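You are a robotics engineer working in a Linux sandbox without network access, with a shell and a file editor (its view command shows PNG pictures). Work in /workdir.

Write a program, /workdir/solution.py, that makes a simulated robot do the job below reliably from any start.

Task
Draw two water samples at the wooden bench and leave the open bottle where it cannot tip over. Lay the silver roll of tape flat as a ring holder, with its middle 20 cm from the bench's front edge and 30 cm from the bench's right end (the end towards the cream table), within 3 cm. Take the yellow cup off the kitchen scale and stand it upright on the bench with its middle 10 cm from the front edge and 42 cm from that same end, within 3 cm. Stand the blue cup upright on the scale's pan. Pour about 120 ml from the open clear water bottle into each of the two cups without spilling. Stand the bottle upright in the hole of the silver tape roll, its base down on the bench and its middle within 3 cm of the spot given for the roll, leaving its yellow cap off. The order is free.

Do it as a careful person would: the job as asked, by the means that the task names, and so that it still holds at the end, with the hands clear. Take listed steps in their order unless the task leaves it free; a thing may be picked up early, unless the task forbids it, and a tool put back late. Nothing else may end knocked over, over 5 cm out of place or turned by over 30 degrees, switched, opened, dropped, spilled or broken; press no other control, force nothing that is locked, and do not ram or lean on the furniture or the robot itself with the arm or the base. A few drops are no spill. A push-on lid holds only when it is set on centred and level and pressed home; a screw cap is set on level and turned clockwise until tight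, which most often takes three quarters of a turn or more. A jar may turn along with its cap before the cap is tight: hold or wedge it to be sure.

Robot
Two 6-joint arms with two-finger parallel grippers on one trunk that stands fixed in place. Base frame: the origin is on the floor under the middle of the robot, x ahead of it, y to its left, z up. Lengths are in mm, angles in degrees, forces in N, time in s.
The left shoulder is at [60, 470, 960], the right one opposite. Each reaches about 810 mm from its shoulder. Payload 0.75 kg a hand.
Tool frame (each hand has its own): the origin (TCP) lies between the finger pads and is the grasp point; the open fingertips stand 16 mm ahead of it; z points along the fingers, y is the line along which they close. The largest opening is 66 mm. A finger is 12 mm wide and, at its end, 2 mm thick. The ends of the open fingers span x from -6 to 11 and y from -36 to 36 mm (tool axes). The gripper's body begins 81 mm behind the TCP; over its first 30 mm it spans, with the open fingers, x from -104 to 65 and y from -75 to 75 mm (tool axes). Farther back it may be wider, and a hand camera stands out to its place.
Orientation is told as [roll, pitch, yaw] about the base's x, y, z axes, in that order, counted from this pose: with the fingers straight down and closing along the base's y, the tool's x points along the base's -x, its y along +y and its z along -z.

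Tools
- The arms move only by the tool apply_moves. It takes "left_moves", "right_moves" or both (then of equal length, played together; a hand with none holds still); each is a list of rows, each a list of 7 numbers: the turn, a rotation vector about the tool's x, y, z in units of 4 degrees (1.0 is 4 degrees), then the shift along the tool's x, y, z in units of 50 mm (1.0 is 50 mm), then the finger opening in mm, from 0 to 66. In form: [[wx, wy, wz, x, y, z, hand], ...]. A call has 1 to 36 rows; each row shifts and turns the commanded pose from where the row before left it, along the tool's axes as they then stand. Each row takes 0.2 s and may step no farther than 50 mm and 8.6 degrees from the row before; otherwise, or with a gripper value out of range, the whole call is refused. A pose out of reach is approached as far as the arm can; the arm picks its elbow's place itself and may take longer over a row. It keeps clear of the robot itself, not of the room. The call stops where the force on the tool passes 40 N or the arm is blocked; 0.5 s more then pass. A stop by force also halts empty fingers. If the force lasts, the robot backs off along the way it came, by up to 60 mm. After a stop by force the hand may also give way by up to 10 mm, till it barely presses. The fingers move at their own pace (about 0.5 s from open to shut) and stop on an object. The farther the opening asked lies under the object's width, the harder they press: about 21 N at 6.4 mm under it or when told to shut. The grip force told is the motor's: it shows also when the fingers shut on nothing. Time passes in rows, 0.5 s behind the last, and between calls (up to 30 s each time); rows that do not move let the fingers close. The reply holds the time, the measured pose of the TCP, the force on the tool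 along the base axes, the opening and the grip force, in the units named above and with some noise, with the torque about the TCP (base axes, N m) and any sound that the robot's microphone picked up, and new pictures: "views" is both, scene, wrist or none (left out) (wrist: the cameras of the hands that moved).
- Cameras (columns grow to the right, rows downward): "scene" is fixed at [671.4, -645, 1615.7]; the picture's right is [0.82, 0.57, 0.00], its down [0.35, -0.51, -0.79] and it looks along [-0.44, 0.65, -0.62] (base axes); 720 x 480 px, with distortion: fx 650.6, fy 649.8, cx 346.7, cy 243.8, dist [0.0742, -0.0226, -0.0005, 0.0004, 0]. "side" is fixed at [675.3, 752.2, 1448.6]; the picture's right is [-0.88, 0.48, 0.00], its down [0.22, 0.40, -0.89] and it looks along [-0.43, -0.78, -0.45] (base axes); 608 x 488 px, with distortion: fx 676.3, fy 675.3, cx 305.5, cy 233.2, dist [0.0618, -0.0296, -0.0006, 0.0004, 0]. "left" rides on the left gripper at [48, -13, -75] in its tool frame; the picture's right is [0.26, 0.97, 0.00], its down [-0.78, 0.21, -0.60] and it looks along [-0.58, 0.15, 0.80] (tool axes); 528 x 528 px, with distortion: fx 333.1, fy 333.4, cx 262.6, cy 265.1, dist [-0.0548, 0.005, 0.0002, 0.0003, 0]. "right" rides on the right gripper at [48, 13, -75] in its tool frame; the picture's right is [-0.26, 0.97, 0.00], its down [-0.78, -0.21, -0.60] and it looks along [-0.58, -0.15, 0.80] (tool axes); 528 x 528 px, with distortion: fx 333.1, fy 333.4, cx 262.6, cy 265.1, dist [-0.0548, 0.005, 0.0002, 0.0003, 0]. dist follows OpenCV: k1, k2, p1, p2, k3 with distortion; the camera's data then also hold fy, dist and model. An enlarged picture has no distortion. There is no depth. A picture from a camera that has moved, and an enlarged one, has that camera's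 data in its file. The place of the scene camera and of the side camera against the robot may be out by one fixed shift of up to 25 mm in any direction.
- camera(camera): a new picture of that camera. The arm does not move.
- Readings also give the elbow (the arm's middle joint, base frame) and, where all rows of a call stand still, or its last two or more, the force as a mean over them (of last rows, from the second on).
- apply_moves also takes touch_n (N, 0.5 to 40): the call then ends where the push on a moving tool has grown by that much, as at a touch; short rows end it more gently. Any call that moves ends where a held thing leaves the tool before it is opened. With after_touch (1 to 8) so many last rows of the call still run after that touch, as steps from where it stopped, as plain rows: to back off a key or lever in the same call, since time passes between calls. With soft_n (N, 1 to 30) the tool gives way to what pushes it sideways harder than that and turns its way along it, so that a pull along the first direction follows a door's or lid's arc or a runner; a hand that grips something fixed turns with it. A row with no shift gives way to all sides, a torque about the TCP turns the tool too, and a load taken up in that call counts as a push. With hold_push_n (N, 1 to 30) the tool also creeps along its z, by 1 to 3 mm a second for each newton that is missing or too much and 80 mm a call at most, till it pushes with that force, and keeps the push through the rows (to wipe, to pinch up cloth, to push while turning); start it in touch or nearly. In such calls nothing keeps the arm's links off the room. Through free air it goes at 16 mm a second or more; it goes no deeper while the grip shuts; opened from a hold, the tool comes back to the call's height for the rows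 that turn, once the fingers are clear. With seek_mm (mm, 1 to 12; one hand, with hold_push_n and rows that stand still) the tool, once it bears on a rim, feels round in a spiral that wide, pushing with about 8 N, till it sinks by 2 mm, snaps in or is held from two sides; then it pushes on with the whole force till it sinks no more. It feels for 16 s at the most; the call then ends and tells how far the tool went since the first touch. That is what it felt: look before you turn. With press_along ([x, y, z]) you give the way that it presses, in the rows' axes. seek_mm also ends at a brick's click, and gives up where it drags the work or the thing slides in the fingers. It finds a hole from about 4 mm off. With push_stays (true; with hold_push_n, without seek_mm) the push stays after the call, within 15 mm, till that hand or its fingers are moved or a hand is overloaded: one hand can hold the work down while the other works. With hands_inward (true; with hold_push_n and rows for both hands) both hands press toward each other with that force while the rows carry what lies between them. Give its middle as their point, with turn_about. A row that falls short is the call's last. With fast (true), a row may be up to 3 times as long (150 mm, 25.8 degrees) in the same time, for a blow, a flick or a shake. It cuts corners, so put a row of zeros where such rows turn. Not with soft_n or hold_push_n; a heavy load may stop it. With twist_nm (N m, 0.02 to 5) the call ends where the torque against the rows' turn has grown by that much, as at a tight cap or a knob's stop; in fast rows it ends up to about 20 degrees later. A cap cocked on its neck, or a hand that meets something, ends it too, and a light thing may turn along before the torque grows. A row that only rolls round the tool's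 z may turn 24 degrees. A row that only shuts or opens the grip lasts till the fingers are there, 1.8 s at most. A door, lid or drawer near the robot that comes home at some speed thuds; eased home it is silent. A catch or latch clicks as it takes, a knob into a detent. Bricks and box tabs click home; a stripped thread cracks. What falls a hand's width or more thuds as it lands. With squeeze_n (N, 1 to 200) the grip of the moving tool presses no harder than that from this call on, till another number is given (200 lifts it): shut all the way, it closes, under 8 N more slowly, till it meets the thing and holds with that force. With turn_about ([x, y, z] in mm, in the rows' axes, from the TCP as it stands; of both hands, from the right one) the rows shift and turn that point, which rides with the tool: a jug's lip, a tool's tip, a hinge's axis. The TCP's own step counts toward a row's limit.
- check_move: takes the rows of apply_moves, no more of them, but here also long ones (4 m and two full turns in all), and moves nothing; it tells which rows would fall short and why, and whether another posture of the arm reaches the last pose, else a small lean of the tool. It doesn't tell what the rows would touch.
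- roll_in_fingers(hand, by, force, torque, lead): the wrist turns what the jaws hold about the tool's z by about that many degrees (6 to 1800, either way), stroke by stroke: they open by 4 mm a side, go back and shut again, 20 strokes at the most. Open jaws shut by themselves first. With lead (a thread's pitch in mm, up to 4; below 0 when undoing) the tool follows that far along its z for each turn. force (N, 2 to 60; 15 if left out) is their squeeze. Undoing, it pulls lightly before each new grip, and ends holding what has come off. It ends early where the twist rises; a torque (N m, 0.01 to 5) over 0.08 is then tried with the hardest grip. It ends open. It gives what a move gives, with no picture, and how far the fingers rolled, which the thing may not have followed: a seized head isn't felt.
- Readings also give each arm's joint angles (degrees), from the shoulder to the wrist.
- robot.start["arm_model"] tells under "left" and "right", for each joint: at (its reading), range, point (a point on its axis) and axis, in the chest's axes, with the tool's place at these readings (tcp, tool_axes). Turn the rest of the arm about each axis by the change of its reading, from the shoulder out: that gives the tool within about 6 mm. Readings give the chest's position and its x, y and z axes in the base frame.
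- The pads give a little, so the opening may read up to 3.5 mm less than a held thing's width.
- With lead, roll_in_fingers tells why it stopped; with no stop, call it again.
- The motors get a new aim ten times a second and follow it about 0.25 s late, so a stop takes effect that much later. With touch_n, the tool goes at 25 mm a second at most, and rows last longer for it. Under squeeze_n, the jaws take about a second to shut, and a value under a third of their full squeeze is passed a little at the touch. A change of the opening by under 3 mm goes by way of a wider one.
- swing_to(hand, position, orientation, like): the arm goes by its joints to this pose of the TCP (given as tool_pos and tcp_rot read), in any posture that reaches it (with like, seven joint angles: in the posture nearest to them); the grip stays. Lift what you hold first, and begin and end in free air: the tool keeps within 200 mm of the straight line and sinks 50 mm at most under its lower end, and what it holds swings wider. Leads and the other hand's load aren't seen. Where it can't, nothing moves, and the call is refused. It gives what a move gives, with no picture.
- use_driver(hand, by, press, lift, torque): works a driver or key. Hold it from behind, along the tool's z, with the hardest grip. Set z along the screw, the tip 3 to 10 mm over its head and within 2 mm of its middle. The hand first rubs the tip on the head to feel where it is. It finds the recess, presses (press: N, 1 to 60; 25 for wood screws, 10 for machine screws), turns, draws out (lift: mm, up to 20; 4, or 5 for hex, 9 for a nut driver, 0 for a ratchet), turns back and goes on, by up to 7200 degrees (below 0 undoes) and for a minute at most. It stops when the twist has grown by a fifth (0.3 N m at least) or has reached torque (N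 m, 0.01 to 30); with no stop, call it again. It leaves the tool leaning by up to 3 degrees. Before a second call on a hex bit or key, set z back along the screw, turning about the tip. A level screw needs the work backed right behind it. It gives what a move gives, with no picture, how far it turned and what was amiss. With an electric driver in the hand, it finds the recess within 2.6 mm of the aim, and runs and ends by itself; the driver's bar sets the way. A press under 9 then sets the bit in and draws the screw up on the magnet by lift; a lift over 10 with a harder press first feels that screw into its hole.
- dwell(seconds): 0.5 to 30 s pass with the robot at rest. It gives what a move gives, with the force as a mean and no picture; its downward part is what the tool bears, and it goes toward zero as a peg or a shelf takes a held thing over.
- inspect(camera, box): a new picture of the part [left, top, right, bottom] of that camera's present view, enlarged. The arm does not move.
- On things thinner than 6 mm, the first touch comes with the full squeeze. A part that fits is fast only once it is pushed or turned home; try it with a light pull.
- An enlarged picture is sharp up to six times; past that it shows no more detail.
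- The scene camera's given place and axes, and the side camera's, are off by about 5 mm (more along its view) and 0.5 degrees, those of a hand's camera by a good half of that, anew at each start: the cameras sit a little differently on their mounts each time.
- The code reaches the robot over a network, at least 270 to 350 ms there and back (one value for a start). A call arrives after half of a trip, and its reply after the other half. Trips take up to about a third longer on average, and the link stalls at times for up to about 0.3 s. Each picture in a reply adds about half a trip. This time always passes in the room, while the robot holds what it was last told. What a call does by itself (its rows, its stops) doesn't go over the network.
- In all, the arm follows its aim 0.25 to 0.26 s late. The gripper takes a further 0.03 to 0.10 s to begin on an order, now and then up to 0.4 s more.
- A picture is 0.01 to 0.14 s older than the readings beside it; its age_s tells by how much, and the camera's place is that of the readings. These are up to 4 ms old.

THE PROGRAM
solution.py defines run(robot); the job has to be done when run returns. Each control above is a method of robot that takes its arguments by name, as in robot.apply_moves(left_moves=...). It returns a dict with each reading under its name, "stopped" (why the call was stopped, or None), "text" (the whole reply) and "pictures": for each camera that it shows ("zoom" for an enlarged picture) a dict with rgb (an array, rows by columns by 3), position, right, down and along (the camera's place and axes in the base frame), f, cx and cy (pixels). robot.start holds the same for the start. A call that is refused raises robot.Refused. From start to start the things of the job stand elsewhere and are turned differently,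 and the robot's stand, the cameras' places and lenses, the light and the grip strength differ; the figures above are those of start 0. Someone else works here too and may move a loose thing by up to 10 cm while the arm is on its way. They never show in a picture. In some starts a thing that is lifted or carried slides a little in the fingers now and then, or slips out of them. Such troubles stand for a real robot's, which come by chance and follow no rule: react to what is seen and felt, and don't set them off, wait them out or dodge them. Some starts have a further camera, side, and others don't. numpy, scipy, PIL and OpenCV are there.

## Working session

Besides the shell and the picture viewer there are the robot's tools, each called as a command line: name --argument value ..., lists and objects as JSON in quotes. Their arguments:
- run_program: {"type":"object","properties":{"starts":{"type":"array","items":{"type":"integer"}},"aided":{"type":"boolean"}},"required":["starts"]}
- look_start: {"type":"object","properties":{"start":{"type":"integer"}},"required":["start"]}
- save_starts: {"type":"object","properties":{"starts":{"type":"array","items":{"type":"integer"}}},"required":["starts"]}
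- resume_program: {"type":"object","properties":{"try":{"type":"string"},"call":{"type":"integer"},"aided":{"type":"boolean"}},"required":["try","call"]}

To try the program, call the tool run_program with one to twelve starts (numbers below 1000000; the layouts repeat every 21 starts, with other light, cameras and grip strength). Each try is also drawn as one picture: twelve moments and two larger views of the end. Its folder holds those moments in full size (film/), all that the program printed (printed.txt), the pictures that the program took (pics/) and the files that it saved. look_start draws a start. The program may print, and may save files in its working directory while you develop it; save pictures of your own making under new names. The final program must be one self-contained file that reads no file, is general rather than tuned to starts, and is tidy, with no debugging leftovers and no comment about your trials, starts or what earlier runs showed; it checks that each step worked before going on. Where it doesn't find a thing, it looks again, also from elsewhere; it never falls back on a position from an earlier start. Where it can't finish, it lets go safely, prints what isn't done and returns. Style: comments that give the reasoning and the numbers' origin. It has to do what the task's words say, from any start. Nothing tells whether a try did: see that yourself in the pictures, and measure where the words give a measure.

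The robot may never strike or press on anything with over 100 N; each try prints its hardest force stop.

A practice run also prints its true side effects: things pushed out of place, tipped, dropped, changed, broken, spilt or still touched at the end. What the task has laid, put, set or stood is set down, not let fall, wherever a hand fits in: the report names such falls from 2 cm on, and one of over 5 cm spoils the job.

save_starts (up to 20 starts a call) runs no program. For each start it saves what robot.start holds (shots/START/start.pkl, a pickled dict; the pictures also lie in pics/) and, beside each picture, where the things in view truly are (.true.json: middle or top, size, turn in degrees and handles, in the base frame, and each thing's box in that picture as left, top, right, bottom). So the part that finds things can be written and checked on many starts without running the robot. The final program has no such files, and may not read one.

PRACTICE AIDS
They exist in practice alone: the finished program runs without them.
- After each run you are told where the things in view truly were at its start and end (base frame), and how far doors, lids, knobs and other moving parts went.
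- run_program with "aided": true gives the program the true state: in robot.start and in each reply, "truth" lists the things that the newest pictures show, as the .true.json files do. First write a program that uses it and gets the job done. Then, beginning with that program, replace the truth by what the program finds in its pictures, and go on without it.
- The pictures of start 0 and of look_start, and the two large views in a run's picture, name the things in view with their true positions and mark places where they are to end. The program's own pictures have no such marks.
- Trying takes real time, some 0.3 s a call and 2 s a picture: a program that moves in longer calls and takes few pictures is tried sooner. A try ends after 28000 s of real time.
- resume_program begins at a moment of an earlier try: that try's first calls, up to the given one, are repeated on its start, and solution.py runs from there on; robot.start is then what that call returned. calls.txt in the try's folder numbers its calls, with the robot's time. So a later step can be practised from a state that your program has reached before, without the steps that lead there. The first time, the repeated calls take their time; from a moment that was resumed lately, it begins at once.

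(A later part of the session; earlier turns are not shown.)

```bash
cd /workdir/dev; cat p2_vision.py
```

```text
# ---------------------------------------------------------------------------------------------
# Pictures and outlines
# ---------------------------------------------------------------------------------------------
# Every camera's colours are scaled so that the bench's wood comes out as this; the colour
# limits in likeness() lie between the wood's colour and each thing's after that scaling.
WOOD = np.array([205.0, 175.0, 135.0])

# Edges of one open finger in the tool's axes (the other is its mirror image), fitted to the
# hand cameras' pictures: across the tip, along the inner face and along the outer ridge.
FINGER_EDGES = np.array([[(5.4, 33.0, 16.8), (1.9, 32.9, 16.7)],
                         [(-3.4, 33.5, 10.4), (-21.4, 38.4, -40.2)],
                         [(9.4, 37.0, 12.6), (16.3, 50.8, -21.2)]])


def likeness(colour, rgb):
    """How much pixels look like a named colour, from 0 to 1."""
    r, g, b = rgb[..., 0], rgb[..., 1], rgb[..., 2]

    def over(p, q):
        return (p - q) / (p + q + 12)   # the 12 keeps the grain of dark pixels from counting

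    light = (r + g + b) / 3
    if colour == "blue":
        return ramp(over(b, r), 0.12, 0.30)
    if colour == "yellow":
        return ramp(over(np.minimum(r, g), b), 0.27, 0.47) * ramp(over(r, g), -0.02, 0.03)
    if colour == "ring":                # thin, so its yellow is blurred with what lies behind
        return ramp(over(np.minimum(r, g), b), 0.10, 0.55) * ramp(over(r, g), -0.02, 0.03)
    if colour == "green":
        return ramp(over(g, r), -0.02, 0.20) * ramp(over(g, b), 0.0, 0.08)
    if colour == "display":
        return ramp(over(g, r), 0.0, 0.035) * ramp(over(g, b), 0.02, 0.05) * ramp(light, 70, 100)
    if colour == "silver":
        return ramp(over(r, b), 0.15, 0.09) * ramp(over(r, b), -0.2, -0.1) * ramp(light, 55, 85)
    if colour == "wood":
        return ramp(over(r, b), 0.11, 0.16) * ramp(over(r, g), 0.02, 0.05) * ramp(light, 65, 100)
    return ramp(np.maximum(r, b), 125, 75) * ramp(abs(over(r, b)), 0.3, 0.2)    # black


class Picture:
    """A picture with its lens and colour balance; the camera's pose is the World's business."""

    def __init__(self, camera, data, balance):
        self.camera = camera
        self.focal = np.array([data["f"], data.get("fy", data["f"])])
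        self.centre = np.array([data["cx"], data["cy"]])
        self.dist = np.array(data.get("dist", np.zeros(5)), float)
        self.size = np.array(data["rgb"].shape[1::-1])
        self.rgb = cv2.GaussianBlur(data["rgb"] * np.float32(balance), (0, 0), 0.7)
        self.maps = {}

    def project(self, eye, points):
        local = (points - eye[0]) @ eye[1]
        flat = np.clip(local[..., :2] / np.maximum(local[..., 2:], 1), -3, 3)
        x, y = flat[..., 0], flat[..., 1]
        k1, k2, p1, p2, k3 = self.dist
        r2 = np.minimum(x * x + y * y, 2)   # the lens model folds back far outside the picture
        bulge = 1 + r2 * (k1 + r2 * (k2 + r2 * k3))
        return self.centre + self.focal * np.stack(
            [x * bulge + 2 * p1 * x * y + p2 * (r2 + 2 * x * x),
             y * bulge + p1 * (r2 + 2 * y * y) + 2 * p2 * x * y], -1)

    def contains(self, pixels, margin=4):
        return ((pixels > margin) & (pixels < self.size - 1 - margin)).all(-1)

    def sample(self, pixels, image=None):
        image = self.rgb if image is None else image
        grid = np.ascontiguousarray(pixels, np.float32).reshape(-1, pixels.shape[-2], 2)
        values = cv2.remap(image, grid, None, cv2.INTER_LINEAR, borderMode=cv2.BORDER_REPLICATE)
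        return values.reshape(pixels.shape[:-1] + image.shape[2:])

    def agreement(self, mark, pixels, normals, reach):
        """How well a mark fits at these pixels when it may be up to reach pixels off (0 to 1)."""
        key = mark.colour, round(reach)
        if key not in self.maps:
            self.maps[key] = cv2.GaussianBlur(likeness(mark.colour, self.rgb), (0, 0), key[1] / 2)

        def value(steps):
            return self.sample(pixels + steps * reach * normals, self.maps[key])

        if mark.is_line:
            fit = np.clip(4 * (value(0) - np.maximum(value(1.7), value(-1.7))), -0.3, 1)
        else:
            fit = value(-1) - value(1)
        return fit * self.contains(pixels)

    def trace(self, mark, pixels, normals, reach):
        """Seek a mark along its normals: how many of them out it lies, and where it was found."""
        steps = np.arange(-reach - 5, reach + 5.1, 0.5)
        rows = np.arange(len(pixels))[:, None]
        line = pixels[:, None] + normals[:, None] * steps[:, None]
        across = (normals[:, ::-1] * [1, -1])[:, None]
        profile = sum(self.sample(line + k * across) for k in (-1, 0, 1)) / 3
        peak = norm(np.roll(profile, -1, 1) - np.roll(profile, 1, 1))
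        # Where glare washes the colour out, any edge will do, except for the black robot's.
        black = likeness("black", profile)
        response = (0.45 * ramp(peak, 0, 9) + peak / 1000) * (
            np.maximum(np.roll(black, 5, 1), np.roll(black, -5, 1)) < 0.7)
        if mark.is_line:
            peak = likeness(mark.colour, profile)
            response = 2.5 * (peak - np.maximum(np.roll(peak, 9, 1), np.roll(peak, -9, 1)))
        elif mark.colour:
            like = likeness(mark.colour, profile)
            step = sum(np.roll(like, k, 1) - np.roll(like, -k, 1) for k in (1, 3, 5)) / 3
            response = np.maximum(response * (step > -0.1), step)
        nearness = np.where(abs(steps) <= reach, 1 - 0.4 * (steps / reach) ** 2, 0)
        best = ((response + 0.01) * nearness).argmax(1)[:, None].clip(10, len(steps) - 11)
        found = response[rows, best][:, 0] > 0.4
        # The colour tells which edge it is; the steepest change tells exactly where it lies.
        window = np.arange(-4, 5)
        best += window[(peak[rows, best + window] * (1 - window ** 2 / 50)).argmax(1)][:, None]
        weight = peak[rows, best + window]
        weight = np.maximum(weight - 0.6 * weight.max(1, keepdims=True), 0) + 1e-9
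        offsets = (weight * steps[best + window]).sum(1) / weight.sum(1)
        return offsets, found & self.contains(pixels + normals * offsets[:, None])


class Mark:
    """Points on a stretch of outline, each with a point further along and one on the inside.

    An edge has the colour on its inside only; a line is a thin stripe of the colour.
    slack is how far, in mm, the real outline may be from this simple shape.
    """

    def __init__(self, colour, points, onward, inside, is_line=False, slack=0.3, valid=True):
        self.colour, self.is_line, self.slack = colour, is_line, slack
        self.points, self.onward, self.inside = points, onward, inside
        self.valid = np.broadcast_to(valid, points.shape[:-1])

    def seen_from(self, picture, eye):
        """The points' pixels and their outward normals."""
        pixels = picture.project(eye, self.points)
        normals = unit(picture.project(eye, self.onward) - pixels)[..., ::-1] * [1, -1]
        outward = ((pixels - picture.project(eye, self.inside)) * normals).sum(-1)
        return pixels, normals * np.where(outward < 0, -1, 1)[..., None]


def round_outline(name, pose, eye):
    """The marks of a cup, the roll or the bottle; pose[0] may hold many places at once."""
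    foot, axis = pose[0][..., None, :], pose[1][:, 2]
    height = (eye - foot) @ axis
    away = eye - foot - height[..., None] * axis
    toward = unit(away)
    aside = np.cross(axis, toward)
    spread = np.linspace(-0.92, 0.92, 16)

    def at(angle, r, h):
        """A point of the thing; angle is in radians from the side that faces the camera."""
        angle, r, h = (np.asarray(v, float)[..., None] for v in (angle, r, h))
        return foot + r * (np.cos(angle) * toward + np.sin(angle) * aside) + h * axis

    def arc(colour, angle, r, h, inside, **more):
        return Mark(colour, at(angle, r, h), at(angle + 0.02, r, h), inside, **more)

    def flanks(colour, r0, h0, r1, h1):
        slope = (r1 - r0) / (h1 - h0)
        graze = np.arccos(np.clip((r0 + slope * (height - h0)) / (norm(away) + 1e-6), -1, 1))
        angle = graze * np.repeat([-1, 1], 8)
        h = np.tile(np.linspace(h0 + 3, h1 - 5, 8), 2)
        r = r0 + slope * (h - h0)
        return graze, Mark(colour, at(angle, r, h), at(angle, r + slope, h + 1), at(0, 0, h),
                           valid=graze > 0.5)   # from straight above the wall is out of sight

    if name == "bottle":
        graze, sides = flanks(None, BOTTLE_R, LABEL_FOOT, BOTTLE_R, LABEL_TOP)
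        near = 0.9 * graze * spread
        return [sides,
                arc("green", near, BOTTLE_R, LABEL_FOOT, at(near, BOTTLE_R, LABEL_TOP)),
                arc("green", near, BOTTLE_R, LABEL_TOP, foot, is_line=True),
                arc("ring", 1.6 * spread, RING_R, RING_H, foot, is_line=True, slack=0.6)]
    colour, r0, h0, r1, h1 = (("silver", TAPE_R, 0, TAPE_R, TAPE_H) if name == "tape" else
                              (name, CUP_FOOT_R, 1.4, CUP_RIM_R, CUP_H))
    graze, sides = flanks(colour, r0, h0, r1, h1)
    near, far = graze * spread, np.pi + (np.pi - graze) * spread
    middle = at(0, 0, h1 / 2)
    marks = [sides,
             arc(colour, np.where(height > h0, near, far), r0, h0, middle, slack=0.7,
                 valid=graze > 0.5),
             arc(colour, np.where(height > h1, far, near), r1, h1, middle)]
    if name == "tape":
        circle = np.linspace(0, 2 * np.pi, 24, endpoint=False)
        marks.append(arc(colour, circle, TAPE_CORE_R, TAPE_H, at(circle, TAPE_R, TAPE_H)))
    return marks


def straight_mark(colour, pose, edges, count, inward, slack=0.3):
    """A mark along straight edges given in a pose's axes; inward leads to each edge's inside."""
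    edges = np.asarray(edges, float)
    along = (edges[:, 1] - edges[:, 0])[:, None]
    points = edges[:, :1] + along * np.linspace(0, 1, count)[:, None]
    return Mark(colour, *(pose[0][..., None, :] + p.reshape(-1, 3) @ pose[1].T for p in (
        points, points + 0.3 * unit(along), points + np.asarray(inward)[:, None])), slack=slack)


def scale_outline(pose):
    def frame(colour, middle, half, corner, count, slack):
        (x, y), (a, b) = middle, half
        edges = [[(x + s * a, y + t * (b - corner), SCALE_H) for t in (-1, 1)] for s in (-1, 1)]
        edges += [[(x + t * (a - corner), y + s * b, SCALE_H) for t in (-1, 1)] for s in (-1, 1)]
        inward = [(3, 0, 0), (-3, 0, 0), (0, 3, 0), (0, -3, 0)]
        return straight_mark(colour, pose, edges, count, inward, slack)

    spokes = np.array([level(a) for a in range(0, 360, 30)])
    rim = np.r_[TARE_MIDDLE, SCALE_H + 1.5] + TARE_R * spokes
    button = straight_mark("black", pose, np.stack([rim, rim + np.cross(UP, spokes)], 1), 1,
                           -3 * spokes, 0.8)
    return [frame("silver", (0, 0), SCALE_HALF, 22, 6, 3.0), button,
            frame("display", DISPLAY_MIDDLE, DISPLAY_HALF, 4, 6, 0.3)]


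def bench_outline(pose, eye):
    """The front edge and the right end, from their corner on.

    From beside the bench its wooden side hides where the top ends, so an edge counts only
    for a camera that is above the top.
    """
    local = (eye - pose[0].reshape(-1, 3).min(0)) @ pose[1]
    edges = [([(0, 20, 0), (0, 760, 0)], (5, 0, 0)), ([(20, 0, 0), (420, 0, 0)], (0, 5, 0))]
    return [straight_mark("wood", pose, [edge], 30, [inward], 2.5)
            for (edge, inward), within in zip(edges, local) if within > 5]


def finger_outline(pose, opening):
    edges = FINGER_EDGES + [0, (opening - 66) / 2, 0]
    inward = np.array([(0, 0, -3), (3, 1, 0), (-3, 0, 0)])
    return [straight_mark("black", pose, edges * flip, 9, inward * flip, 0.1)
            for flip in ([1, 1, 1], [1, -1, 1])]


def behind(eye, points, pose, solid):
    """Which points a thing hides from an eye."""
    start, ray = (eye - pose[0]) @ pose[1], (points - eye) @ pose[1] + 1e-9
    a, b = (ray[..., :2] ** 2).sum(-1), ray[..., :2] @ start[:2]
    hidden = np.zeros(points.shape[:-1], bool)
    for radius, bottom, top in solid:
        square = b * b - a * (start[:2] @ start[:2] - (radius + 1.5) ** 2)
        root = np.sqrt(np.maximum(square, 0))
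        ends = (bottom - start[2]) / ray[..., 2], (top - start[2]) / ray[..., 2]
        enter = np.maximum(np.maximum((-b - root) / a, np.minimum(*ends)), 0)
        leave = np.minimum(np.minimum((-b + root) / a, np.maximum(*ends)), 1)
        hidden |= (square > 0) & (enter < leave)
    return hidden


def behind_balls(eye, points, middles, radii):
    """Which points an arm hides from an eye."""
    rays, offsets = points - eye, middles - eye
    share = np.clip(rays @ offsets.T / (rays ** 2).sum(1)[:, None], 0, 1)
    return (norm(share[..., None] * rays[:, None] - offsets) < radii).any(1)




# The display's digits 0 to 9, each in a cell 0.8 of its height wide, as averaged from pictures.
DIGITS = """
..###+.. ..+##... ..####+. ..####+. ....##+. .######. ..+###.. +######+ .+####+. ..###+..
.##++##. .####... .##++##. .##++##. ...+##+. .##++++. .+##+##. +++++##+ .##++##. .##++##.
.#+..##. +#.##... +#+..+#+ +++..+#+ ..+#+#+. .##..... .##..++. .....##. +#+..+#+ +#+..##.
+#+..+#+ ...##... .....##+ .....##. ..#++#+. .#++++.. +#+.+... ....+#.. .##..##. +#+..+#+
+#+..+#+ ...##... ....+#+. ...###+. .+#.+#+. +######. +#####+. ...+#+.. .+####+. +##..##+
+#+..+#+ ...##... ...###.. ...+##+. +#+.+#+. .++..##+ +##..##+ ...##... .##++##. .######+
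+#+..+#+ ...##... ..##+... .....+#+ ##+++##+ .....+#+ +#+..+#+ ..+#+... +#+..+#+ ..++++#+
.##..##. ...##... .##+.... +#+..+#+ #######+ +++..+#+ .##..+#+ ..+#+... +#+..+#+ .++..##.
.+#++#+. .++##++. +##+++++ .##++##+ ....+#+. .##++##. .+#++##. ..##.... +##++##+ .##++#+.
..+##+.. +######+ +######+ .+####+. ....+#+. .+###+.. ..+###+. ..##.... .+####+. ..###+..
"""


def read_display(picture, eye, scale):
    """The grams that the scale shows; None unless every digit is clear.

    The text is centred, so the number of digits fixes where each one stands: in units of their
    height they are 0.787 apart, and their middle is 0.152 up and 0.628 left of the display's.
    """
    def pattern(cells):
        return unit(cells - cells.mean(-1, keepdims=True))

    cells = DIGITS.split()
    digits = pattern(np.array([[".+#".index(c) for c in "".join(cells[d::10])] for d in range(10)]))
    shifts = np.array(list(itertools.product(np.arange(-1.2, 1.3, 0.3), repeat=2)))
    grid = np.stack(np.meshgrid(0.475 - np.arange(20) / 20, 0.375 - np.arange(16) / 20,
                                indexing="ij"), -1)
    for count, height in ((3, 14.1), (2, 15.3), (1, 15.3)):
        middles = np.array([(0.152, 0.628 + 0.787 * ((count - 1) / 2 - i)) for i in range(count)])
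        flat = (DISPLAY_MIDDLE + shifts[:, None, None, None]
                + height * (middles[:, None, None] + grid))
        points = scale[0] + SCALE_H * UP + flat @ scale[1][:, :2].T
        grey = picture.sample(picture.project(eye, points)).mean(-1)
        ink = -grey.reshape(-1, count, 10, 2, 8, 2).mean((3, 5)).reshape(-1, count, 80)
        match = pattern(ink) @ digits.T
        match = match[match.max(2).sum(1).argmax()]
        worst = match.max(1).min()  # the right digit gives 0.9, a wrong count of digits 0.2
        if worst > 0.55:
            return int("".join(map(str, match.argmax(1)))) if worst > 0.78 else None
    return None
```

```bash
cd /workdir/dev; cat p3_world.py; cat tail.py
```

```text
# ---------------------------------------------------------------------------------------------
# What is where: one Kalman filter over the arms' errors, the cameras' errors and the things
# ---------------------------------------------------------------------------------------------
HANDS = ("left", "right")
JOINT_PLAY = 0.15       # degrees that constant joint offsets leave unexplained
STANDING = np.array([1, 1, 0, 0, 0, 0.0])   # a round thing on a level support has two freedoms
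IN_FINGERS = np.array([3, 3, 3, 2.5, 2.5, 2.5])
LIKELY = 0.2            # share of an outline that must match before a place is tried out


def camera_pose(data):
    u, _, v = np.linalg.svd(np.array([data["right"], data["down"], data["along"]], float).T)
    return np.array(data["position"], float), u @ v


def read_pose(reply, hand):
    axes = Rotation.from_euler("xyz", reply[hand + "_tcp_rot"], degrees=True).as_matrix()
    return np.array(reply[hand + "_tool_pos"], float), axes @ FINGERS_DOWN


class World:
    """The filter's state is a set of named blocks of six numbers, each a small correction."""

    def __init__(self, start):
        self.state, self.cov, self.slot = np.zeros(0), np.zeros((0, 0)), {}
        self.linkage = {hand: Linkage(start, hand) for hand in HANDS}
        self.joints, self.read, self.opening = {}, {}, {}
        self.anchor = {}    # the pose that each block of a camera or a thing corrects
        self.holder = {}    # the hand that a thing is in; its anchor is then in that hand's axes
        self.load = {hand: 0.0 for hand in HANDS}
        self.balance = {}
        for camera, data in start["pictures"].items():
            if camera in HANDS:
                self.anchor[camera] = compose(invert(read_pose(start, camera)), camera_pose(data))
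                self.reset(camera, [2.5] * 3 + [0.25] * 3)
                self.reset((camera, "offsets"), [1.5, 2, 2, 3, 2.5, 3])
                self.reset((camera, "play"), [JOINT_PLAY] * 6)
                self.reset((camera, "give"), [0, 0.3, 0.3, 0.7, 0.7, 0.7])  # degrees per N m
                self.reset((camera, "base"), [1.5] * 3 + [0.15] * 3)
            else:
                self.anchor[camera] = camera_pose(data)
                self.reset(camera, [13] * 3 + [0.4] * 3)
        self.note(start)

    def reset(self, key, spread):
        """Start a block anew, at zero and with this uncertainty."""
        if key not in self.slot:
            self.slot[key] = np.arange(len(self.state), len(self.state) + 6)
            self.state, self.cov = np.pad(self.state, (0, 6)), np.pad(self.cov, (0, 6))
        self.state[self.slot[key]] = 0
        self.cov[self.slot[key]] = self.cov[:, self.slot[key]] = 0
        self.loosen(key, spread)

    def loosen(self, key, spread):
        self.cov[self.slot[key], self.slot[key]] += np.square(spread)

    def block(self, key):
        return self.state[self.slot[key]]

    def note(self, reply):
        """Take over a reply's readings. The joints' play is forgotten as the arm moves on."""
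        for hand in HANDS:
            joints = np.array(reply[hand + "_joint angles"])[Linkage.JOINTS]
            kept = math.exp(-norm(joints - self.joints.get(hand, joints)) / 40)
            play = self.slot[hand, "play"]
            self.state[play] *= kept
            self.cov[play] *= kept
            self.cov[:, play] *= kept
            self.loosen((hand, "play"), JOINT_PLAY * math.sqrt(1 - kept * kept))
            self.joints[hand], self.read[hand] = joints, read_pose(reply, hand)
            self.opening[hand] = reply[hand + "_opening"]

    # ----- poses -----------------------------------------------------------------------------

    def joint_errors(self, hand, joints):
        """True minus read angles: offsets, play, and the give under the held weight."""
        errors = self.block((hand, "offsets")) + self.block((hand, "play"))
        if self.load[hand]:
            torque = self.linkage[hand].torque(joints, self.load[hand], own_weight=False)
            errors += self.block((hand, "give")) * torque
        return errors

    def base_error(self, hand):
        shoulder = self.linkage[hand].shoulder, np.eye(3)
        return compose(nudge(shoulder, self.block((hand, "base"))), invert(shoulder))

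    def tool(self, hand):
        """Where the tool truly is."""
        forward, joints = self.linkage[hand].forward, self.joints[hand]
        true = forward(joints + self.joint_errors(hand, joints))[0]
        finer = compose(invert(forward(joints)[0]), self.read[hand])  # angles read only to 0.1
        return compose(self.base_error(hand), compose(true, finer))

    def joints_for(self, hand, pose, near):
        """The joint readings at which the tool truly has this pose; None if out of reach."""
        joints = self.linkage[hand].inverse(compose(invert(self.base_error(hand)), pose), near)
        return None if joints is None else joints - self.joint_errors(hand, joints)

    def balls(self, hand, pose=None, opening=None):
        """Middles and radii of balls that cover an arm, now or at another pose of its tool."""
        pose = pose or self.tool(hand)
        finger = FINGER_BALLS + [0, (self.opening[hand] if opening is None else opening) / 2, 0, 0]
        local = np.vstack([finger, finger * [1, -1, 1, 1], BODY_BALLS,
                           np.r_[self.anchor[hand][0] - 5 * UP, HAND_CAMERA_R]])
        linkage = self.linkage[hand]
        joints = linkage.inverse(pose, 0)
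        shoulder, _, elbow, wrist = linkage.forward(
            self.joints[hand] if joints is None else joints)[1][:4]
        links = np.vstack([np.linspace(elbow, shoulder, 4, False), np.linspace(wrist, elbow, 6)])
        return (np.vstack([pose[0] + local[:, :3] @ pose[1].T, links]),
                np.r_[local[:, 3], np.full(len(links), LINK_R)])

    def knows(self, name):
        return name in self.anchor

    def carrier(self, name):
        return name if name in HANDS else self.holder.get(name)

    def local(self, name):
        return nudge(self.anchor[name], self.block(name))

    def pose(self, name):
        """The pose of a camera or a thing; a thing's origin is the middle of its foot."""
        hand = self.carrier(name)
        return compose(self.tool(hand), self.local(name)) if hand else self.local(name)

    def put(self, name, pose, spread):
        self.holder.pop(name, None)
        self.anchor[name] = pose
        self.reset(name, spread)

    def stand(self, name, place, spread):
        """Note a round thing as standing upright at a place, on the bench or on the scale."""
        self.put(name, (self.on_support(place), np.eye(3)), STANDING * spread)

    def take(self, name, hand):
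        self.put(name, compose(invert(self.tool(hand)), self.pose(name)), IN_FINGERS)
        self.holder[name] = hand

    def on_support(self, places):
        """These places with the height of what lies under them."""
        places = np.array(places, float)
        height = np.full(places.shape[:-1], BENCH_Z)
        if self.knows("scale"):
            middle, axes = self.pose("scale")
            local = (places[..., :2] - middle[:2]) @ axes[:2, :2]
            height += SCALE_H * (abs(local) < SCALE_HALF).all(-1)
        return np.concatenate([places[..., :2], height[..., None]], -1)

    def spot(self, name, local):
        """A place given in the bench's or the scale's own axes."""
        return self.on_support(compose(self.pose(name), (np.r_[local, 0], np.eye(3)))[0])

    def sensitivity(self, pose_of, name):
        """How a pose shifts and turns with each number of the state (6 rows)."""
        hand = self.carrier(name)
        keys = [name] + [(hand, part) for part in ("offsets", "play", "give", "base") if hand]
        before, rows = pose_of(name), np.zeros((6, len(self.state)))
        for i in np.concatenate([self.slot[key] for key in keys]):
            if self.cov[i, i] > 0:
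                self.state[i] += 0.01
                after = pose_of(name)
                self.state[i] -= 0.01
                skew = after[1] @ before[1].T
                spin = np.degrees([skew[2, 1], skew[0, 2], skew[1, 0]])
                rows[:, i] = np.r_[after[0] - before[0], spin] / 0.01
        return rows

    # ----- pictures --------------------------------------------------------------------------

    def picture(self, camera, data):
        """A balanced picture; a camera's balance comes from its first good view of the wood."""
        if camera in HANDS:
            self.read[camera] = compose(camera_pose(data), invert(self.anchor[camera]))
        if camera not in self.balance:
            raw = Picture(camera, data, np.ones(3))
            x, y = np.meshgrid(np.arange(250, 800, 8), np.arange(-500, 500, 8))
            pixels = raw.project(self.pose(camera), np.stack([x, y, 0 * x + BENCH_Z], -1))
            rgb = raw.sample(pixels)[raw.contains(pixels)]
            rgb = rgb[(rgb[:, 0] > 80) & (abs(rgb[:, 0] / (rgb[:, 2] + 1) - 1.52) < 0.35)]
            if len(rgb) < 300:
                return raw
            self.balance[camera] = WOOD / np.median(rgb, 0)
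        return Picture(camera, data, self.balance[camera])

    @staticmethod
    def outline(name, pose, eye):
        if name == "scale":
            return scale_outline(pose)
        return bench_outline(pose, eye) if name == "bench" else round_outline(name, pose, eye)

    def unhidden(self, name, eye, points, poses):
        """Which points of a thing have no other thing in front of them."""
        free = np.ones(points.shape[:-1], bool)
        for other, pose in poses.items():
            if other != name and other in SOLIDS:
                free &= ~behind(eye, points, pose, SOLIDS[other])
        return free

    def poses(self):
        return {name: self.pose(name) for name in LOOSE + ("scale", "bench") if self.knows(name)}

    def aim_camera(self, picture):
        """Search the turns of a camera that is still far off for the one that fits the things."""
        eye, poses = self.pose(picture.camera), self.poses()
        rows = self.sensitivity(self.pose, picture.camera)
        cov = rows @ self.cov @ rows.T
        distance = min([norm(poses[name][0] - eye[0]) for name in LOOSE if name in poses] or [500])
        doubt = math.sqrt(np.trace(cov[3:, 3:]) / 3
                          + np.trace(cov[:3, :3]) / 3 * math.degrees(1 / distance) ** 2)
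        focal = picture.focal[0]
        if math.radians(doubt) * focal < 4:
            return None
        span = math.radians(min(3 * doubt, 10)) * focal
        shifts = np.array(list(itertools.product(np.arange(-span, span, 3), repeat=2)))[:, None]
        best = 8, None      # fewer fitting points than this is chance
        for roll in np.linspace(-2, 2, 7) * math.sqrt(np.trace(cov[3:, 3:]) / 3):
            rolled, score = (eye[0], eye[1] @ about_z(roll)), np.zeros(len(shifts))
            for name in set(LOOSE) & set(poses) - set(self.holder):
                for mark in self.outline(name, poses[name], eye[0]):
                    if mark.colour:
                        pixels, normals = mark.seen_from(picture, rolled)
                        score += picture.agreement(mark, pixels + shifts, normals, 4).sum(1)
            if score.max() > best[0]:
                du, dv = np.degrees(shifts[score.argmax(), 0] / focal)
                best = score.max(), rolled[1] @ turn([dv, -du, 0])
        return None if best[1] is None else (rows[3:], turn_between(eye[1], best[1]))

    def measure(self, picture, names, reach, sensitivity):
        """Trace the outlines in a picture: per name the offsets, their sensitivity and noise."""
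        eye, poses = self.pose(picture.camera), self.poses()
        eye_rows = sensitivity(self.pose, picture.camera)
        arms = [self.balls(hand) for hand in HANDS if hand != picture.camera]
        for name in names:
            if name == "fingers":
                if picture.camera not in HANDS or picture.camera in self.holder.values():
                    continue
                pose, rows = self.tool(picture.camera), sensitivity(self.tool, picture.camera)
                marks = finger_outline(pose, self.opening[picture.camera])
            else:
                pose, rows = poses[name], sensitivity(self.pose, name)
                marks = self.outline(name, pose, eye[0])
            for mark in marks:
                pixels, normals = mark.seen_from(picture, eye)
                shown = picture.contains(pixels) & mark.valid
                if name != "fingers" and shown.any():
                    shown &= self.unhidden(name, eye[0], mark.points, poses)
                    for middles, radii in arms:
                        shown &= ~behind_balls(eye[0], mark.points, middles, radii)
                if not shown.any():
                    continue
                points, pixels, normals = mark.points[shown], pixels[shown], normals[shown]
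                # Near things are traced in steps of more than a pixel, to reach as far in mm.
                grain = np.clip(0.8 * picture.focal[0] / norm(points - eye[0]).mean(), 1, 5)
                offsets, found = picture.trace(mark, pixels, grain * normals, reach)
                covered = likeness("black", picture.sample((pixels - 2 * normals)[None]))[0] > 0.5
                pull = np.stack([((picture.project(eye, points + 0.1 * e) - pixels) * normals)
                                 .sum(1) / 0.1 for e in np.eye(3)], 1)
                slope = (np.c_[pull, np.radians(np.cross(points - pose[0], pull))] @ rows
                         - np.c_[pull, np.radians(np.cross(points - eye[0], pull))] @ eye_rows)
                # Neighbouring points err alike, so each counts for less than its own scatter.
                noise = 1.5 * np.hypot(0.4, mark.slack * norm(pull))
                yield (name, offsets[found], slope[found] / grain, noise[found] / grain,
                       (found | ~covered).sum())

    def solve(self, pictures, names, reaches):
        """The best state for these pictures, its covariance, and per name (fitting, expected).

        The filter itself is left as it was.
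        """
        prior = self.state.copy()
        for rows, wanted in filter(None, map(self.aim_camera, pictures)):
            self.state += self.cov @ rows.T @ np.linalg.solve(
                rows @ self.cov @ rows.T + 0.01 * np.eye(3), wanted)
        cov, tally, sensitivity = self.cov, {}, functools.cache(self.sensitivity)
        for reach in reaches:
            parts = [part for picture in pictures
                     for part in self.measure(picture, names, reach, sensitivity)]
            if not parts:
                break
            offsets, slope, noise = (np.concatenate([p[i] for p in parts]) for i in (1, 2, 3))
            wanted, left = offsets + slope @ (self.state - prior), offsets
            for _ in range(3):      # reweighting: points far from the rest are other edges
                weight = 1 / (noise ** 2 * (1 + (left / np.maximum(noise, reach / 4)) ** 2))
                info = slope.T @ (slope * weight[:, None])
                cov = self.cov @ np.linalg.inv(np.eye(len(prior)) + info @ self.cov)
                step = cov @ slope.T @ (weight * wanted)
                left = wanted - slope @ step
            self.state = prior + step
            tally = {name: np.zeros(2) for name in names}
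            for name, offsets, _, noise, expected in parts:
                tally[name] += (abs(offsets) < 2 * noise).sum(), expected
        best, self.state = self.state, prior
        return best, (cov + cov.T) / 2, tally

    def fit(self, pictures, names=None, reaches=(12, 8, 5, 3, 3)):
        """Update the filter from pictures. Returns the names seen and those missed in place."""
        names = list(names or self.poses())
        seen, missed = [], []
        while names:
            state, cov, tally = self.solve(pictures, names, reaches)
            share = {name: fitting / expected for name, (fitting, expected) in tally.items()
                     if expected >= 12}
            worst = min(share, key=share.get, default=None)
            if worst is None or share[worst] > 0.5:
                self.state, self.cov = state, cov
                seen = [name for name in share if tally[name][0] >= 16]
                break
            names.remove(worst)     # it is not where it was, and must not drag the rest along
            missed.append(worst)
        return seen, missed

    def rate(self, name, pictures, places, axes, step):
        """For places a step apart, the share of a thing's outline that the pictures show."""
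        poses, scores = self.poses(), []
        top = places.mean(0) + (SOLIDS[name][-1][2] if name in SOLIDS else 0) * UP
        for picture in pictures:
            eye = self.pose(picture.camera)
            reach = np.clip(0.7 * step * picture.focal[0] / norm(top - eye[0]), 2.5, 12)
            total, count = np.zeros(len(places)), 1e-9
            for mark in self.outline(name, (places, axes), eye[0]):
                if mark.colour:
                    fit = picture.agreement(mark, *mark.seen_from(picture, eye), reach)
                    shown = mark.valid & self.unhidden(name, eye[0], mark.points, poses)
                    total, count = total + (fit * shown).sum(-1), count + mark.valid.sum(-1)
            scores.append(total / count)
        return (np.max(scores, 0) + np.mean(scores, 0)) / 2

    def search(self, name, pictures, middle, span, step, yaws=(0,), height=None):
        """The rating and the pose of the best place within span of a middle."""
        def best_near(middle, span, step, yaw, count):
            x, y = (m + np.arange(-s, s + 0.1, step) for m, s in zip(middle, span * np.ones(2)))
            places = self.on_support(list(itertools.product(x, y)))
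            if height is not None:
                places[:, 2] = height
            scores = self.rate(name, pictures, places, about_z(yaw), step)
            for _ in range(count):
                best = scores.argmax()
                yield scores[best], places[best], yaw
                scores[norm(places - places[best]) < 3 * step] = -1

        # The grid is coarse enough to underrate the true place, so the best few are refined.
        peaks = [peak for yaw in yaws for peak in best_near(middle, span, step, yaw, 5)]
        peaks = sorted(peaks, key=lambda peak: -peak[0])[:5]
        score, place, yaw = best_of([next(best_near(place, step, step / 2, yaw, 1))
                                     for _, place, yaw in peaks])
        return score, (place, about_z(yaw))

    def find(self, name, pictures, span=None):
        """Seek a thing within span of its last place, or wherever the arms could work on it."""
        if name == "bench":
            score, pose = self.search(name, pictures, (270, -500), 160, 8, range(-12, 13, 4))
            spread = [20, 20, 0, 0, 0, 3]
        elif name == "scale":       # the task says that the yellow cup starts on it
            middle = self.pose("scale" if span else "yellow")[0]
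            score, pose = self.search(name, pictures, middle, span or 80, 6, range(-90, 91, 6),
                                      BENCH_Z)
            spread = [20, 20, 0, 0, 0, 4]
        elif span:
            score, pose = self.search(name, pictures, self.pose(name)[0], span, 5)
            spread = STANDING * 10
        else:
            height = BENCH_Z + SCALE_H if name == "yellow" and not self.knows("scale") else None
            score, pose = self.search(name, pictures, (450, -50), (260, 400), 6, height=height)
            spread = STANDING * 40
        if score > LIKELY:
            self.put(name, pose, spread)
        return score > LIKELY

    def locate(self, name, pictures, span=None):
        """Find a thing and fit its outline; if either fails, all is left as it was."""
        before = copy.deepcopy((self.state, self.cov, self.slot, self.anchor, self.holder))
        if self.find(name, pictures, span) and name in self.fit(pictures, [name])[0]:
            return True
        self.state, self.cov, self.slot, self.anchor, self.holder = before
        return False




# ======================= development only =======================
import pickle, time, sys, os, traceback
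np.set_printoptions(precision=1, suppress=True, linewidth=200)
DEV = dict(replay=None, upto=0, draw=True)
#DEVCONF
def _pack(r):
    r = dict(r)
    r['pictures'] = {c: dict(d, rgb=cv2.imencode('.png', d['rgb'])[1].tobytes()) for c, d in (r.get('pictures') or {}).items()}
    return r
def _unpack(r):
    r = dict(r)
    r['pictures'] = {c: dict(d, rgb=cv2.imdecode(np.frombuffer(d['rgb'], np.uint8), 1)) for c, d in r['pictures'].items()}
    return r
def load_log(path):
    out = []
    with open(path, 'rb') as f:
        while True:
            try: out.append(pickle.load(f))
            except EOFError: return out
class EndOfLog(BaseException): pass
class Rec:
    def __init__(self, robot, replay=None, upto=0, out='.'):
        self.real, self.n, self.out, self.t = robot, 0, out, 0
        self.old = load_log(replay)[:upto + 1] if replay else []
        self.Refused = robot.Refused if robot else type('Refused', (Exception,), {})
        self.start = _unpack(self.old[0][2]) if self.old else robot.start
        self.file = open(out + '/calls.pkl', 'wb') if robot else None
        self.save('start', {}, self.start)
        self.txt = open(out + '/log.txt', 'w')
    def save(self, name, kw, r):
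        if self.file: pickle.dump((name, kw, _pack(r) if isinstance(r, dict) else r), self.file); self.file.flush()
    def __getattr__(self, name):
        def call(**kw):
            if self.n + 1 < len(self.old):
                self.n += 1
                oname, okw, r = self.old[self.n]
                if oname != name or okw.get('camera') != kw.get('camera'):
                    say('REPLAY DIVERGES', oname, name); raise EndOfLog
                if isinstance(r, str): self.save(name, kw, r); raise self.Refused(r)
                r = _unpack(r)
            elif self.real is None: raise EndOfLog
            else:
                try: r = getattr(self.real, name)(**kw)
                except self.Refused as e:
                    self.n += 1; self.save(name, kw, str(e)); say('REFUSED', name, e); raise
                self.n += 1
            self.save(name, kw, r)
            self.t = r.get('time_s', self.t)
            for h in HANDS:
                if h + '_ft_force' in r: FORCE[h] = norm(np.array(r[h + '_ft_force']))
            if r.get('stopped'): say('STOPPED', r['stopped'])
            if r.get('sound') or 'icrophone' in r.get('text', '') or 'ound' in r.get('text', ''):
                say('TEXT', [l for l in r['text'].splitlines() if 'ound' in l or 'icrophone' in l])
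            return r
        return call
REC = None; FORCE = {}
def say(*a): print(f'{REC.n:3d} {REC.t:5.0f}s', *a, file=REC.txt, flush=True)
def brief(v):
    if isinstance(v, Arm): return v.hand
    if isinstance(v, Picture): return v.camera
    if isinstance(v, tuple) and len(v) == 2 and isinstance(v[1], np.ndarray) and v[1].shape == (3, 3):
        z = v[1][:, 2]; return f'{np.round(v[0])}y{heading(z):.0f}d{-math.degrees(math.asin(np.clip(z[2],-1,1))):.0f}'
    if isinstance(v, (list, tuple)): return '[' + ','.join(map(brief, v[:6])) + ']'
    if isinstance(v, (float, np.floating)): return f'{v:.2f}'
    return str(v)
def spy(cls, name, after=None, before=False):
    f = getattr(cls, name, None)
    if f is None: return
    def g(self, *a, **k):
        if before: say('>>', name, *map(brief, a))
        r = f(self, *a, **k)
        if after: after(self, r, *a, **k)
        return r
    setattr(cls, name, g)
#DBG
def _fit(w, r, pictures, names=None, *a):
    held = ' '.join(f'{n}@{w.local(n)[0]} foot{w.pose(n)[0]} lean{lean(w.pose(n)[1]):.1f}' for n in w.holder if n in r[0])
    one = f'{names[0]}={w.pose(names[0])[0]}' if names and len(names) == 1 and names[0] != 'fingers' else ''
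    say('  fit', brief(pictures), 'seen', ','.join(r[0]), *(['MISSED', r[1]] if r[1] else []), one, held)
    if DEV['draw']:
        os.makedirs(REC.out + '/ov', exist_ok=True)
        for p in pictures: cv2.imwrite(f'{REC.out}/ov/{p.n:03d}_{p.camera}.jpg', overlay(w, p), [1, 85])
def _err(a, pose):
    p, R = a.pose(); return f'err{(p - pose[0]) @ R} {norm(turn_between(R, pose[1])):.1f}deg q{a.world.joints[a.hand].round().astype(int)} F{FORCE.get(a.hand, 0):.0f}'
spy(World, 'picture', lambda w, r, *a: setattr(r, 'n', REC.n))
spy(World, 'fit', _fit)
spy(World, 'search', lambda w, r, name, *a, **k: say('  search', name, brief(r[0]), brief(r[1][0])))
spy(Arm, 'move', lambda a, r, *p, **k: say('  move', a.hand, brief(p[-1]), _err(a, p[-1])))
spy(Arm, 'roll', lambda a, r, by, sp: say('  roll', round(by,2), 'q', a.world.joints[a.hand], a.pose()[0]))
spy(Arm, 'swing', lambda a, r, p: say('  swing', a.hand, brief(p), _err(a, p)))
spy(Arm, 'grip', lambda a, r, o: say('  grip', a.hand, o, '->', r))
for _n in ('survey', 'put', 'pinch', 'grasp_bottle', 'pour', 'lower', 'release', 'holster', 'recover', 'withdraw', 'give_up'): spy(Job, _n, before=True)
for _n in ('plan_pinch', 'plan_pour', 'best_yaw', 'route', 'weigh'): spy(Job, _n, (lambda n: lambda j, r, *a, **k: say(' ', n, '->', brief(r)))(_n))
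spy(Mishap, '__init__', lambda m, r, h, words: say('MISHAP', h, words))
spy(Job, '__init__', lambda j, r, *a: globals().update(JOB=j))
_run = run
def run(robot, out='.'):
    global REC
    REC = Rec(robot, DEV['replay'], DEV['upto'], out)
    t0 = time.process_time()
    try: _run(REC)
    except EndOfLog: pass
    except Exception:
        say(traceback.format_exc()); print(traceback.format_exc()[-600:])
    w = JOB.world
    say('END cpu', round(time.process_time() - t0), *(f'{n}{p[0]}' for n, p in w.poses().items()))
    for h in HANDS: say(h, 'mount', w.block(h), 'off', w.block((h, 'offsets')), 'give', w.block((h, 'give')), 'base', w.block((h, 'base')))
```

```bash
cd /workdir; ls runs | tail -20; for d in runs/01[6-9]* runs/02*; do [ -f $d/log.txt ] && echo $d && grep -E "weigh|roll |>> pour" $d/log.txt | awk '{ if ($3=="weigh") printf "%s(%s) ", $5, $2; else if ($3=="roll") printf "[%s] ", $4; else printf "\n  " }'; echo; done
```

```text
011_start2
011_start6
012_start10
012_start23
012_start3
012_start7
012_start8
012_start9
013_start10
014_start10
015_start10
016_start11
016_start12
016_start13
016_start14
016_start15
016_start16
016_start17
016_start18
016_start31
runs/016_start11

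  45(150s) [-13.01] 45(179s) [-3.0] 54(184s) [-3.0] 93(189s) [-2.26] 139(194s) [-0.3] 157(198s) [-0.03] 165(202s) [83.89] 166(210s) 
  45(375s) [-20.65] 45(413s) [-3.0] 61(417s) [-3.0] 112(422s) [-1.3] 146(426s) [-0.22] 170(430s) [90.36] 174(439s) 
runs/016_start12

  45(152s) [-14.07] 45(181s) [-3.0] 48(186s) [-3.0] 87(191s) [-2.5] 138(196s) [-0.26] 164(200s) [84.25] 169(208s) 
  45(369s) [-20.98] 45(407s) [-3.0] 61(412s) [-3.0] 111(417s) [-1.36] 150(421s) [-0.0] 166(425s) [89.83] 167(434s) 
runs/016_start13

  
  45(154s) [-13.29] 45(190s) [-3.0] 56(195s) [-3.0] 92(200s) [-2.34] 142(205s) [-0.12] 162(209s) [83.94] 165(218s) 
  45(430s) [-19.89] 45(476s) [-3.0] 58(481s) [-3.0] 98(486s) [-2.04] 148(490s) [-0.0] 167(494s) [89.66] 170(503s) 
runs/016_start14

  45(139s) [-13.85] 45(176s) [-3.0] 59(181s) [-3.0] 101(186s) [-1.89] 141(190s) [-0.32] 158(194s) [-0.01] 165(198s) [83.4] 165(207s) 
  45(360s) [-19.07] 45(397s) [-3.0] 57(401s) [-3.0] 101(406s) [-1.86] 143(410s) [-0.21] 166(414s) [90.13] 171(423s) 
runs/016_start15

  45(152s) [-14.42] 45(184s) [-3.0] 64(189s) [-3.0] 113(194s) [-1.3] 150(198s) [-0.01] 167(202s) [83.99] 170(211s) 
  45(378s) [-20.32] 45(418s) [-3.0] 62(423s) [-3.0] 115(428s) [-1.15] 143(432s) [-0.43] 167(435s) [90.88] 171(444s) 
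runs/016_start16

  45(155s) [-13.14] 45(186s) [-3.0] 54(190s) [-3.0] 96(195s) [-2.09] 140(200s) [-0.3] 159(204s) [-0.0] 167(208s) [83.79] 167(216s) 
  45(389s) [-20.56] 45(425s) [-3.0] 60(430s) [-3.0] 108(435s) [-1.51] 147(439s) [-0.1] 163(443s) [89.45] 166(451s) 
runs/016_start17

  45(145s) [-14.03] 45(178s) [-3.0] 62(183s) [-3.0] 109(188s) [-1.49] 144(192s) [-0.28] 162(196s) [83.4] 165(205s) 
  45(357s) [-19.25] 45(396s) [-3.0] 52(401s) [-3.0] 97(406s) [-2.0] 139(411s) [-0.37] 162(415s) [90.0] 166(423s) 
runs/016_start18

  45(161s) [-13.0] 45(194s) [-3.0] 53(199s) [-3.0] 85(204s) [-2.69] 135(209s) [-0.4] 156(213s) [-0.02] 168(217s) [83.97] 167(226s) 
  45(384s) [-20.48] 45(424s) [-3.0] 59(429s) [-3.0] 106(433s) [-1.61] 151(438s) [-0.0] 169(442s) [89.78] 170(451s) 
runs/016_start31

  45(149s) [-14.38] 45(179s) [-3.0] 54(184s) [-3.0] 92(188s) [-2.31] 131(193s) [-0.74] 154(197s) [-0.07] 172(201s) [84.22] 174(209s) 
  45(363s) [-20.9] 45(400s) [-3.0] 61(405s) [-3.0] 106(410s) [-1.64] 143(414s) [-0.29] 163(417s) [90.21] 166(426s) 
```

```bash
cd /workdir/dev; cat mock.py; cat mk.sh; cat stat.py
```

```text
#!/usr/bin/env python3
import warnings; warnings.simplefilter("ignore")
"""mock.py FIRST LAST [SEED]: the job's planning on a perfect kinematic robot; SEED moves a thing by up to 100 mm first"""
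import sys,pickle,json,time,build,traceback
exec(build.source()); exec('def truth'+open('t_init.py').read().split('def truth')[1].split("if __name__")[0])
np.set_printoptions(precision=0,suppress=True,linewidth=200)
SAG[:]=0;FRICTION[:]=0;DRAG[:]=0
class Bot:
    class Refused(Exception): pass
    def __init__(s,st):
        s.start=st; s.lk={h:Linkage(st,h) for h in HANDS}; s.p={h:read_pose(st,h) for h in HANDS}; s.q={h:np.array(st[h+'_joint angles'])[Linkage.JOINTS] for h in HANDS}; s.o={h:66 for h in HANDS}; s.t=0; s.n=0; s.worst={}
    def reply(s):
        r={'stopped':None,'time_s':s.t}; s.n+=1
        for h in HANDS:
            r[h+'_joint angles']=np.insert(s.q[h],2,0); r[h+'_tool_pos']=s.p[h][0]; r[h+'_opening']=s.o[h]
            r[h+'_tcp_rot']=Rotation.from_matrix(s.p[h][1]@FINGERS_DOWN).as_euler('xyz',degrees=True)
        return r
    def apply_moves(s,**k):
        (h,rows),=[(n[:-6],v) for n,v in k.items() if n.endswith('_moves')]; assert 1<=len(rows)<=36; way=[]
        for row in rows:
            assert norm(np.array(row[:3]))*4<=8.6 and norm(np.array(row[3:6]))<=1
            p,R=s.p[h]; s.p[h]=p+R@np.array(row[3:6])*50,R@turn(np.array(row[:3])*4); s.q[h]=s.lk[h].inverse(s.p[h],s.q[h][3]); s.t+=.2; way.append(s.p[h])
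            s.o[h]=max(row[6],{'bottle':59.5,'tape':19}.get(J.engaged.get(h),0))
        eng=J.engaged.get(h); c=J.arms[h].clearance(way[::2]+way[-1:],touching=[eng]+(['tape'] if eng=='bottle' and norm((J.place_of('bottle')-J.place_of('tape'))[:2])<5 else []),opening=s.o[h])
        if eng in J.world.holder and min(w[0][2] for w in way)-J.arms[h].pose()[0][2]+J.place_of(eng)[2]-J.world.on_support(J.place_of(eng))[2]<12: c=99
        if c<5: s.worst[STEP]=min(s.worst.get(STEP,99),round(c))
        return s.reply()
    def swing_to(s,hand,position,orientation,like):
        s.p[hand]=np.array(position),Rotation.from_euler('xyz',orientation,degrees=True).as_matrix()@FINGERS_DOWN; s.q[hand]=s.lk[hand].inverse(s.p[hand],like[4]); s.t+=4; OUT.append('S'+hand[0]); return s.reply()
    def dwell(s,seconds): s.t+=seconds; return s.reply()
Eyes.take=lambda s,*a,**k:[]
Eyes.study=lambda s,*a,**k:list(s.world.poses())
World.fit=lambda s,*a,**k:(list(s.poses()),[])
World.picture=lambda s,c,d:None
def survey(j):
    for n in WANTED: j.world.put(n,(T[n].astype(float),np.eye(3)),np.zeros(6))
    for h,p,y in SURVEY[:3]: j.arms[h].swing((np.array(p,float),aim(y,88)))
    OUT.clear()
Job.survey=survey
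def weigh(j):
    j.most=max(getattr(j,'most',77.5),lean(j.world.pose('bottle')[1])); return int(45+20*(j.most-77.5))
Job.weigh=weigh
def tag(cls,name,after=None):
    f=getattr(cls,name)
    def g(s,*a,**k):
        global STEP
        if not after: STEP=name+(':'+a[0] if a else ''); OUT.append('|'+(a[0] if name=='put' else name))
        r=f(s,*a,**k)
        if after: after(s,r,*a)
        return r
    setattr(cls,name,g)
for n in('put','pour','holster','withdraw'): tag(Job,n)
tag(Job,'plan_pinch',lambda j,r,n,g:OUT.append(f'{r[0]},{r[1]},{r[2]:.0f}'))
tag(Job,'carry',lambda j,r,n,*a:OUT.append('y{:.0f}e{:.0f}w{:.0f}'.format(heading(j.arm_for[n].pose()[1][:,1])-90,*j.world.joints[HAND_FOR[n]][[2,4]])))
tag(Arm,'swing',lambda a,r,p:OUT.append('S'+a.hand[0]))
tag(Job,'watch',lambda j,r,*a:OUT.append(f'W{len(j.lookouts)}'))
_print=print; print=lambda *a:OUT.append(a[0]) if 'holds' not in a[0] and 'Done' not in a[0] else None
for s in range(int(sys.argv[1]),int(sys.argv[2])):
    st=pickle.load(open(f'/workdir/shots/{s%21}/start.pkl','rb')); T=truth(s); OUT=[]; STEP=''; t0=time.time(); moved=''
    if len(sys.argv)>3:
        rng=np.random.default_rng(int(sys.argv[3])*1000+s)
        while True:
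            n=rng.choice(['tape','bottle','blue']); p=T[n]+rng.uniform(50,100)*level(rng.uniform(0,360))
            if all(norm((p-T[o])[:2])>widest(n)+widest(o)+8 for o in LOOSE if o!=n) and p[0]>T['bench'][0]+widest(n) and (abs(p-T['scale'])[:2]>np.add(SCALE_HALF,widest(n))).any(): break
        T[n]=p; moved=f'{n}{(p-T["bench"])[:2]}'
    bot=Bot(st); J=Job(bot)
    try: J.work()
    except Trouble as e: OUT.append('TROUBLE '+str(e)+' '+'>'.join(f.name for f in traceback.extract_tb(e.__traceback__) if f.name!='g')+str(J.world.joints))
    except Exception: OUT.append(traceback.format_exc()[-500:])
    _print(s,T['bench'][:2],moved,' '.join(OUT),bot.worst,f'{bot.t:.0f}s {bot.n}c cpu{time.time()-t0:.0f}',flush=True)
#!/bin/bash
# mk.sh A B SEED : mock on two cores, short output
m=$(( ($1+$2)/2 )); python3 mock.py $1 $m $3 > /tmp/m0.txt & python3 mock.py $m $2 $3 > /tmp/m1.txt; wait
cat /tmp/m0.txt /tmp/m1.txt | sed -E 's/ y-?[0-9]+e[0-9]+w-?[0-9]+//g; s/ W[1-9][0-9]*//g; s/ cpu[0-9]+//' | cut -c1-300
import sys,re,glob,numpy as np
for d in sorted(glob.glob(f'/workdir/runs/{sys.argv[1]}_start*')):
    t=open(d+'/log.txt').read(); out=[d.split('/')[-1],'side' if 'side' in t else 'NOSIDE']
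    for n in('tape','bottle','yellow','blue'):
        v=np.array([[float(x) for x in m.split()] for m in re.findall(n+r'@\[([^\]]*)\]',t)])
        if len(v): r=np.linalg.norm(v,axis=1); out.append(f'{n[0:2]}{r.min():.0f}-{r.max():.0f}')
    F=[int(x) for x in re.findall(r' F(\d+)',t)]; out.append(f'Fmax{max(F)}')
    out.append('missed:'+','.join(f'{k}{t.count(chr(39)+k+chr(39))}' for k in('tape','bottle','yellow','blue','scale','bench') if chr(39)+k+chr(39) in t))
    out.append('swings%d'%t.count(' swing '))
    g=t.split('>> grasp_bottle')[1].split('grip right 0')[0] if '>> grasp_bottle' in t else ''
    out.append('lat '+' '.join(m.split()[1] for m in re.findall(r'err\[([^\]]*)\]',g)[4:]))
    print(*out)
```

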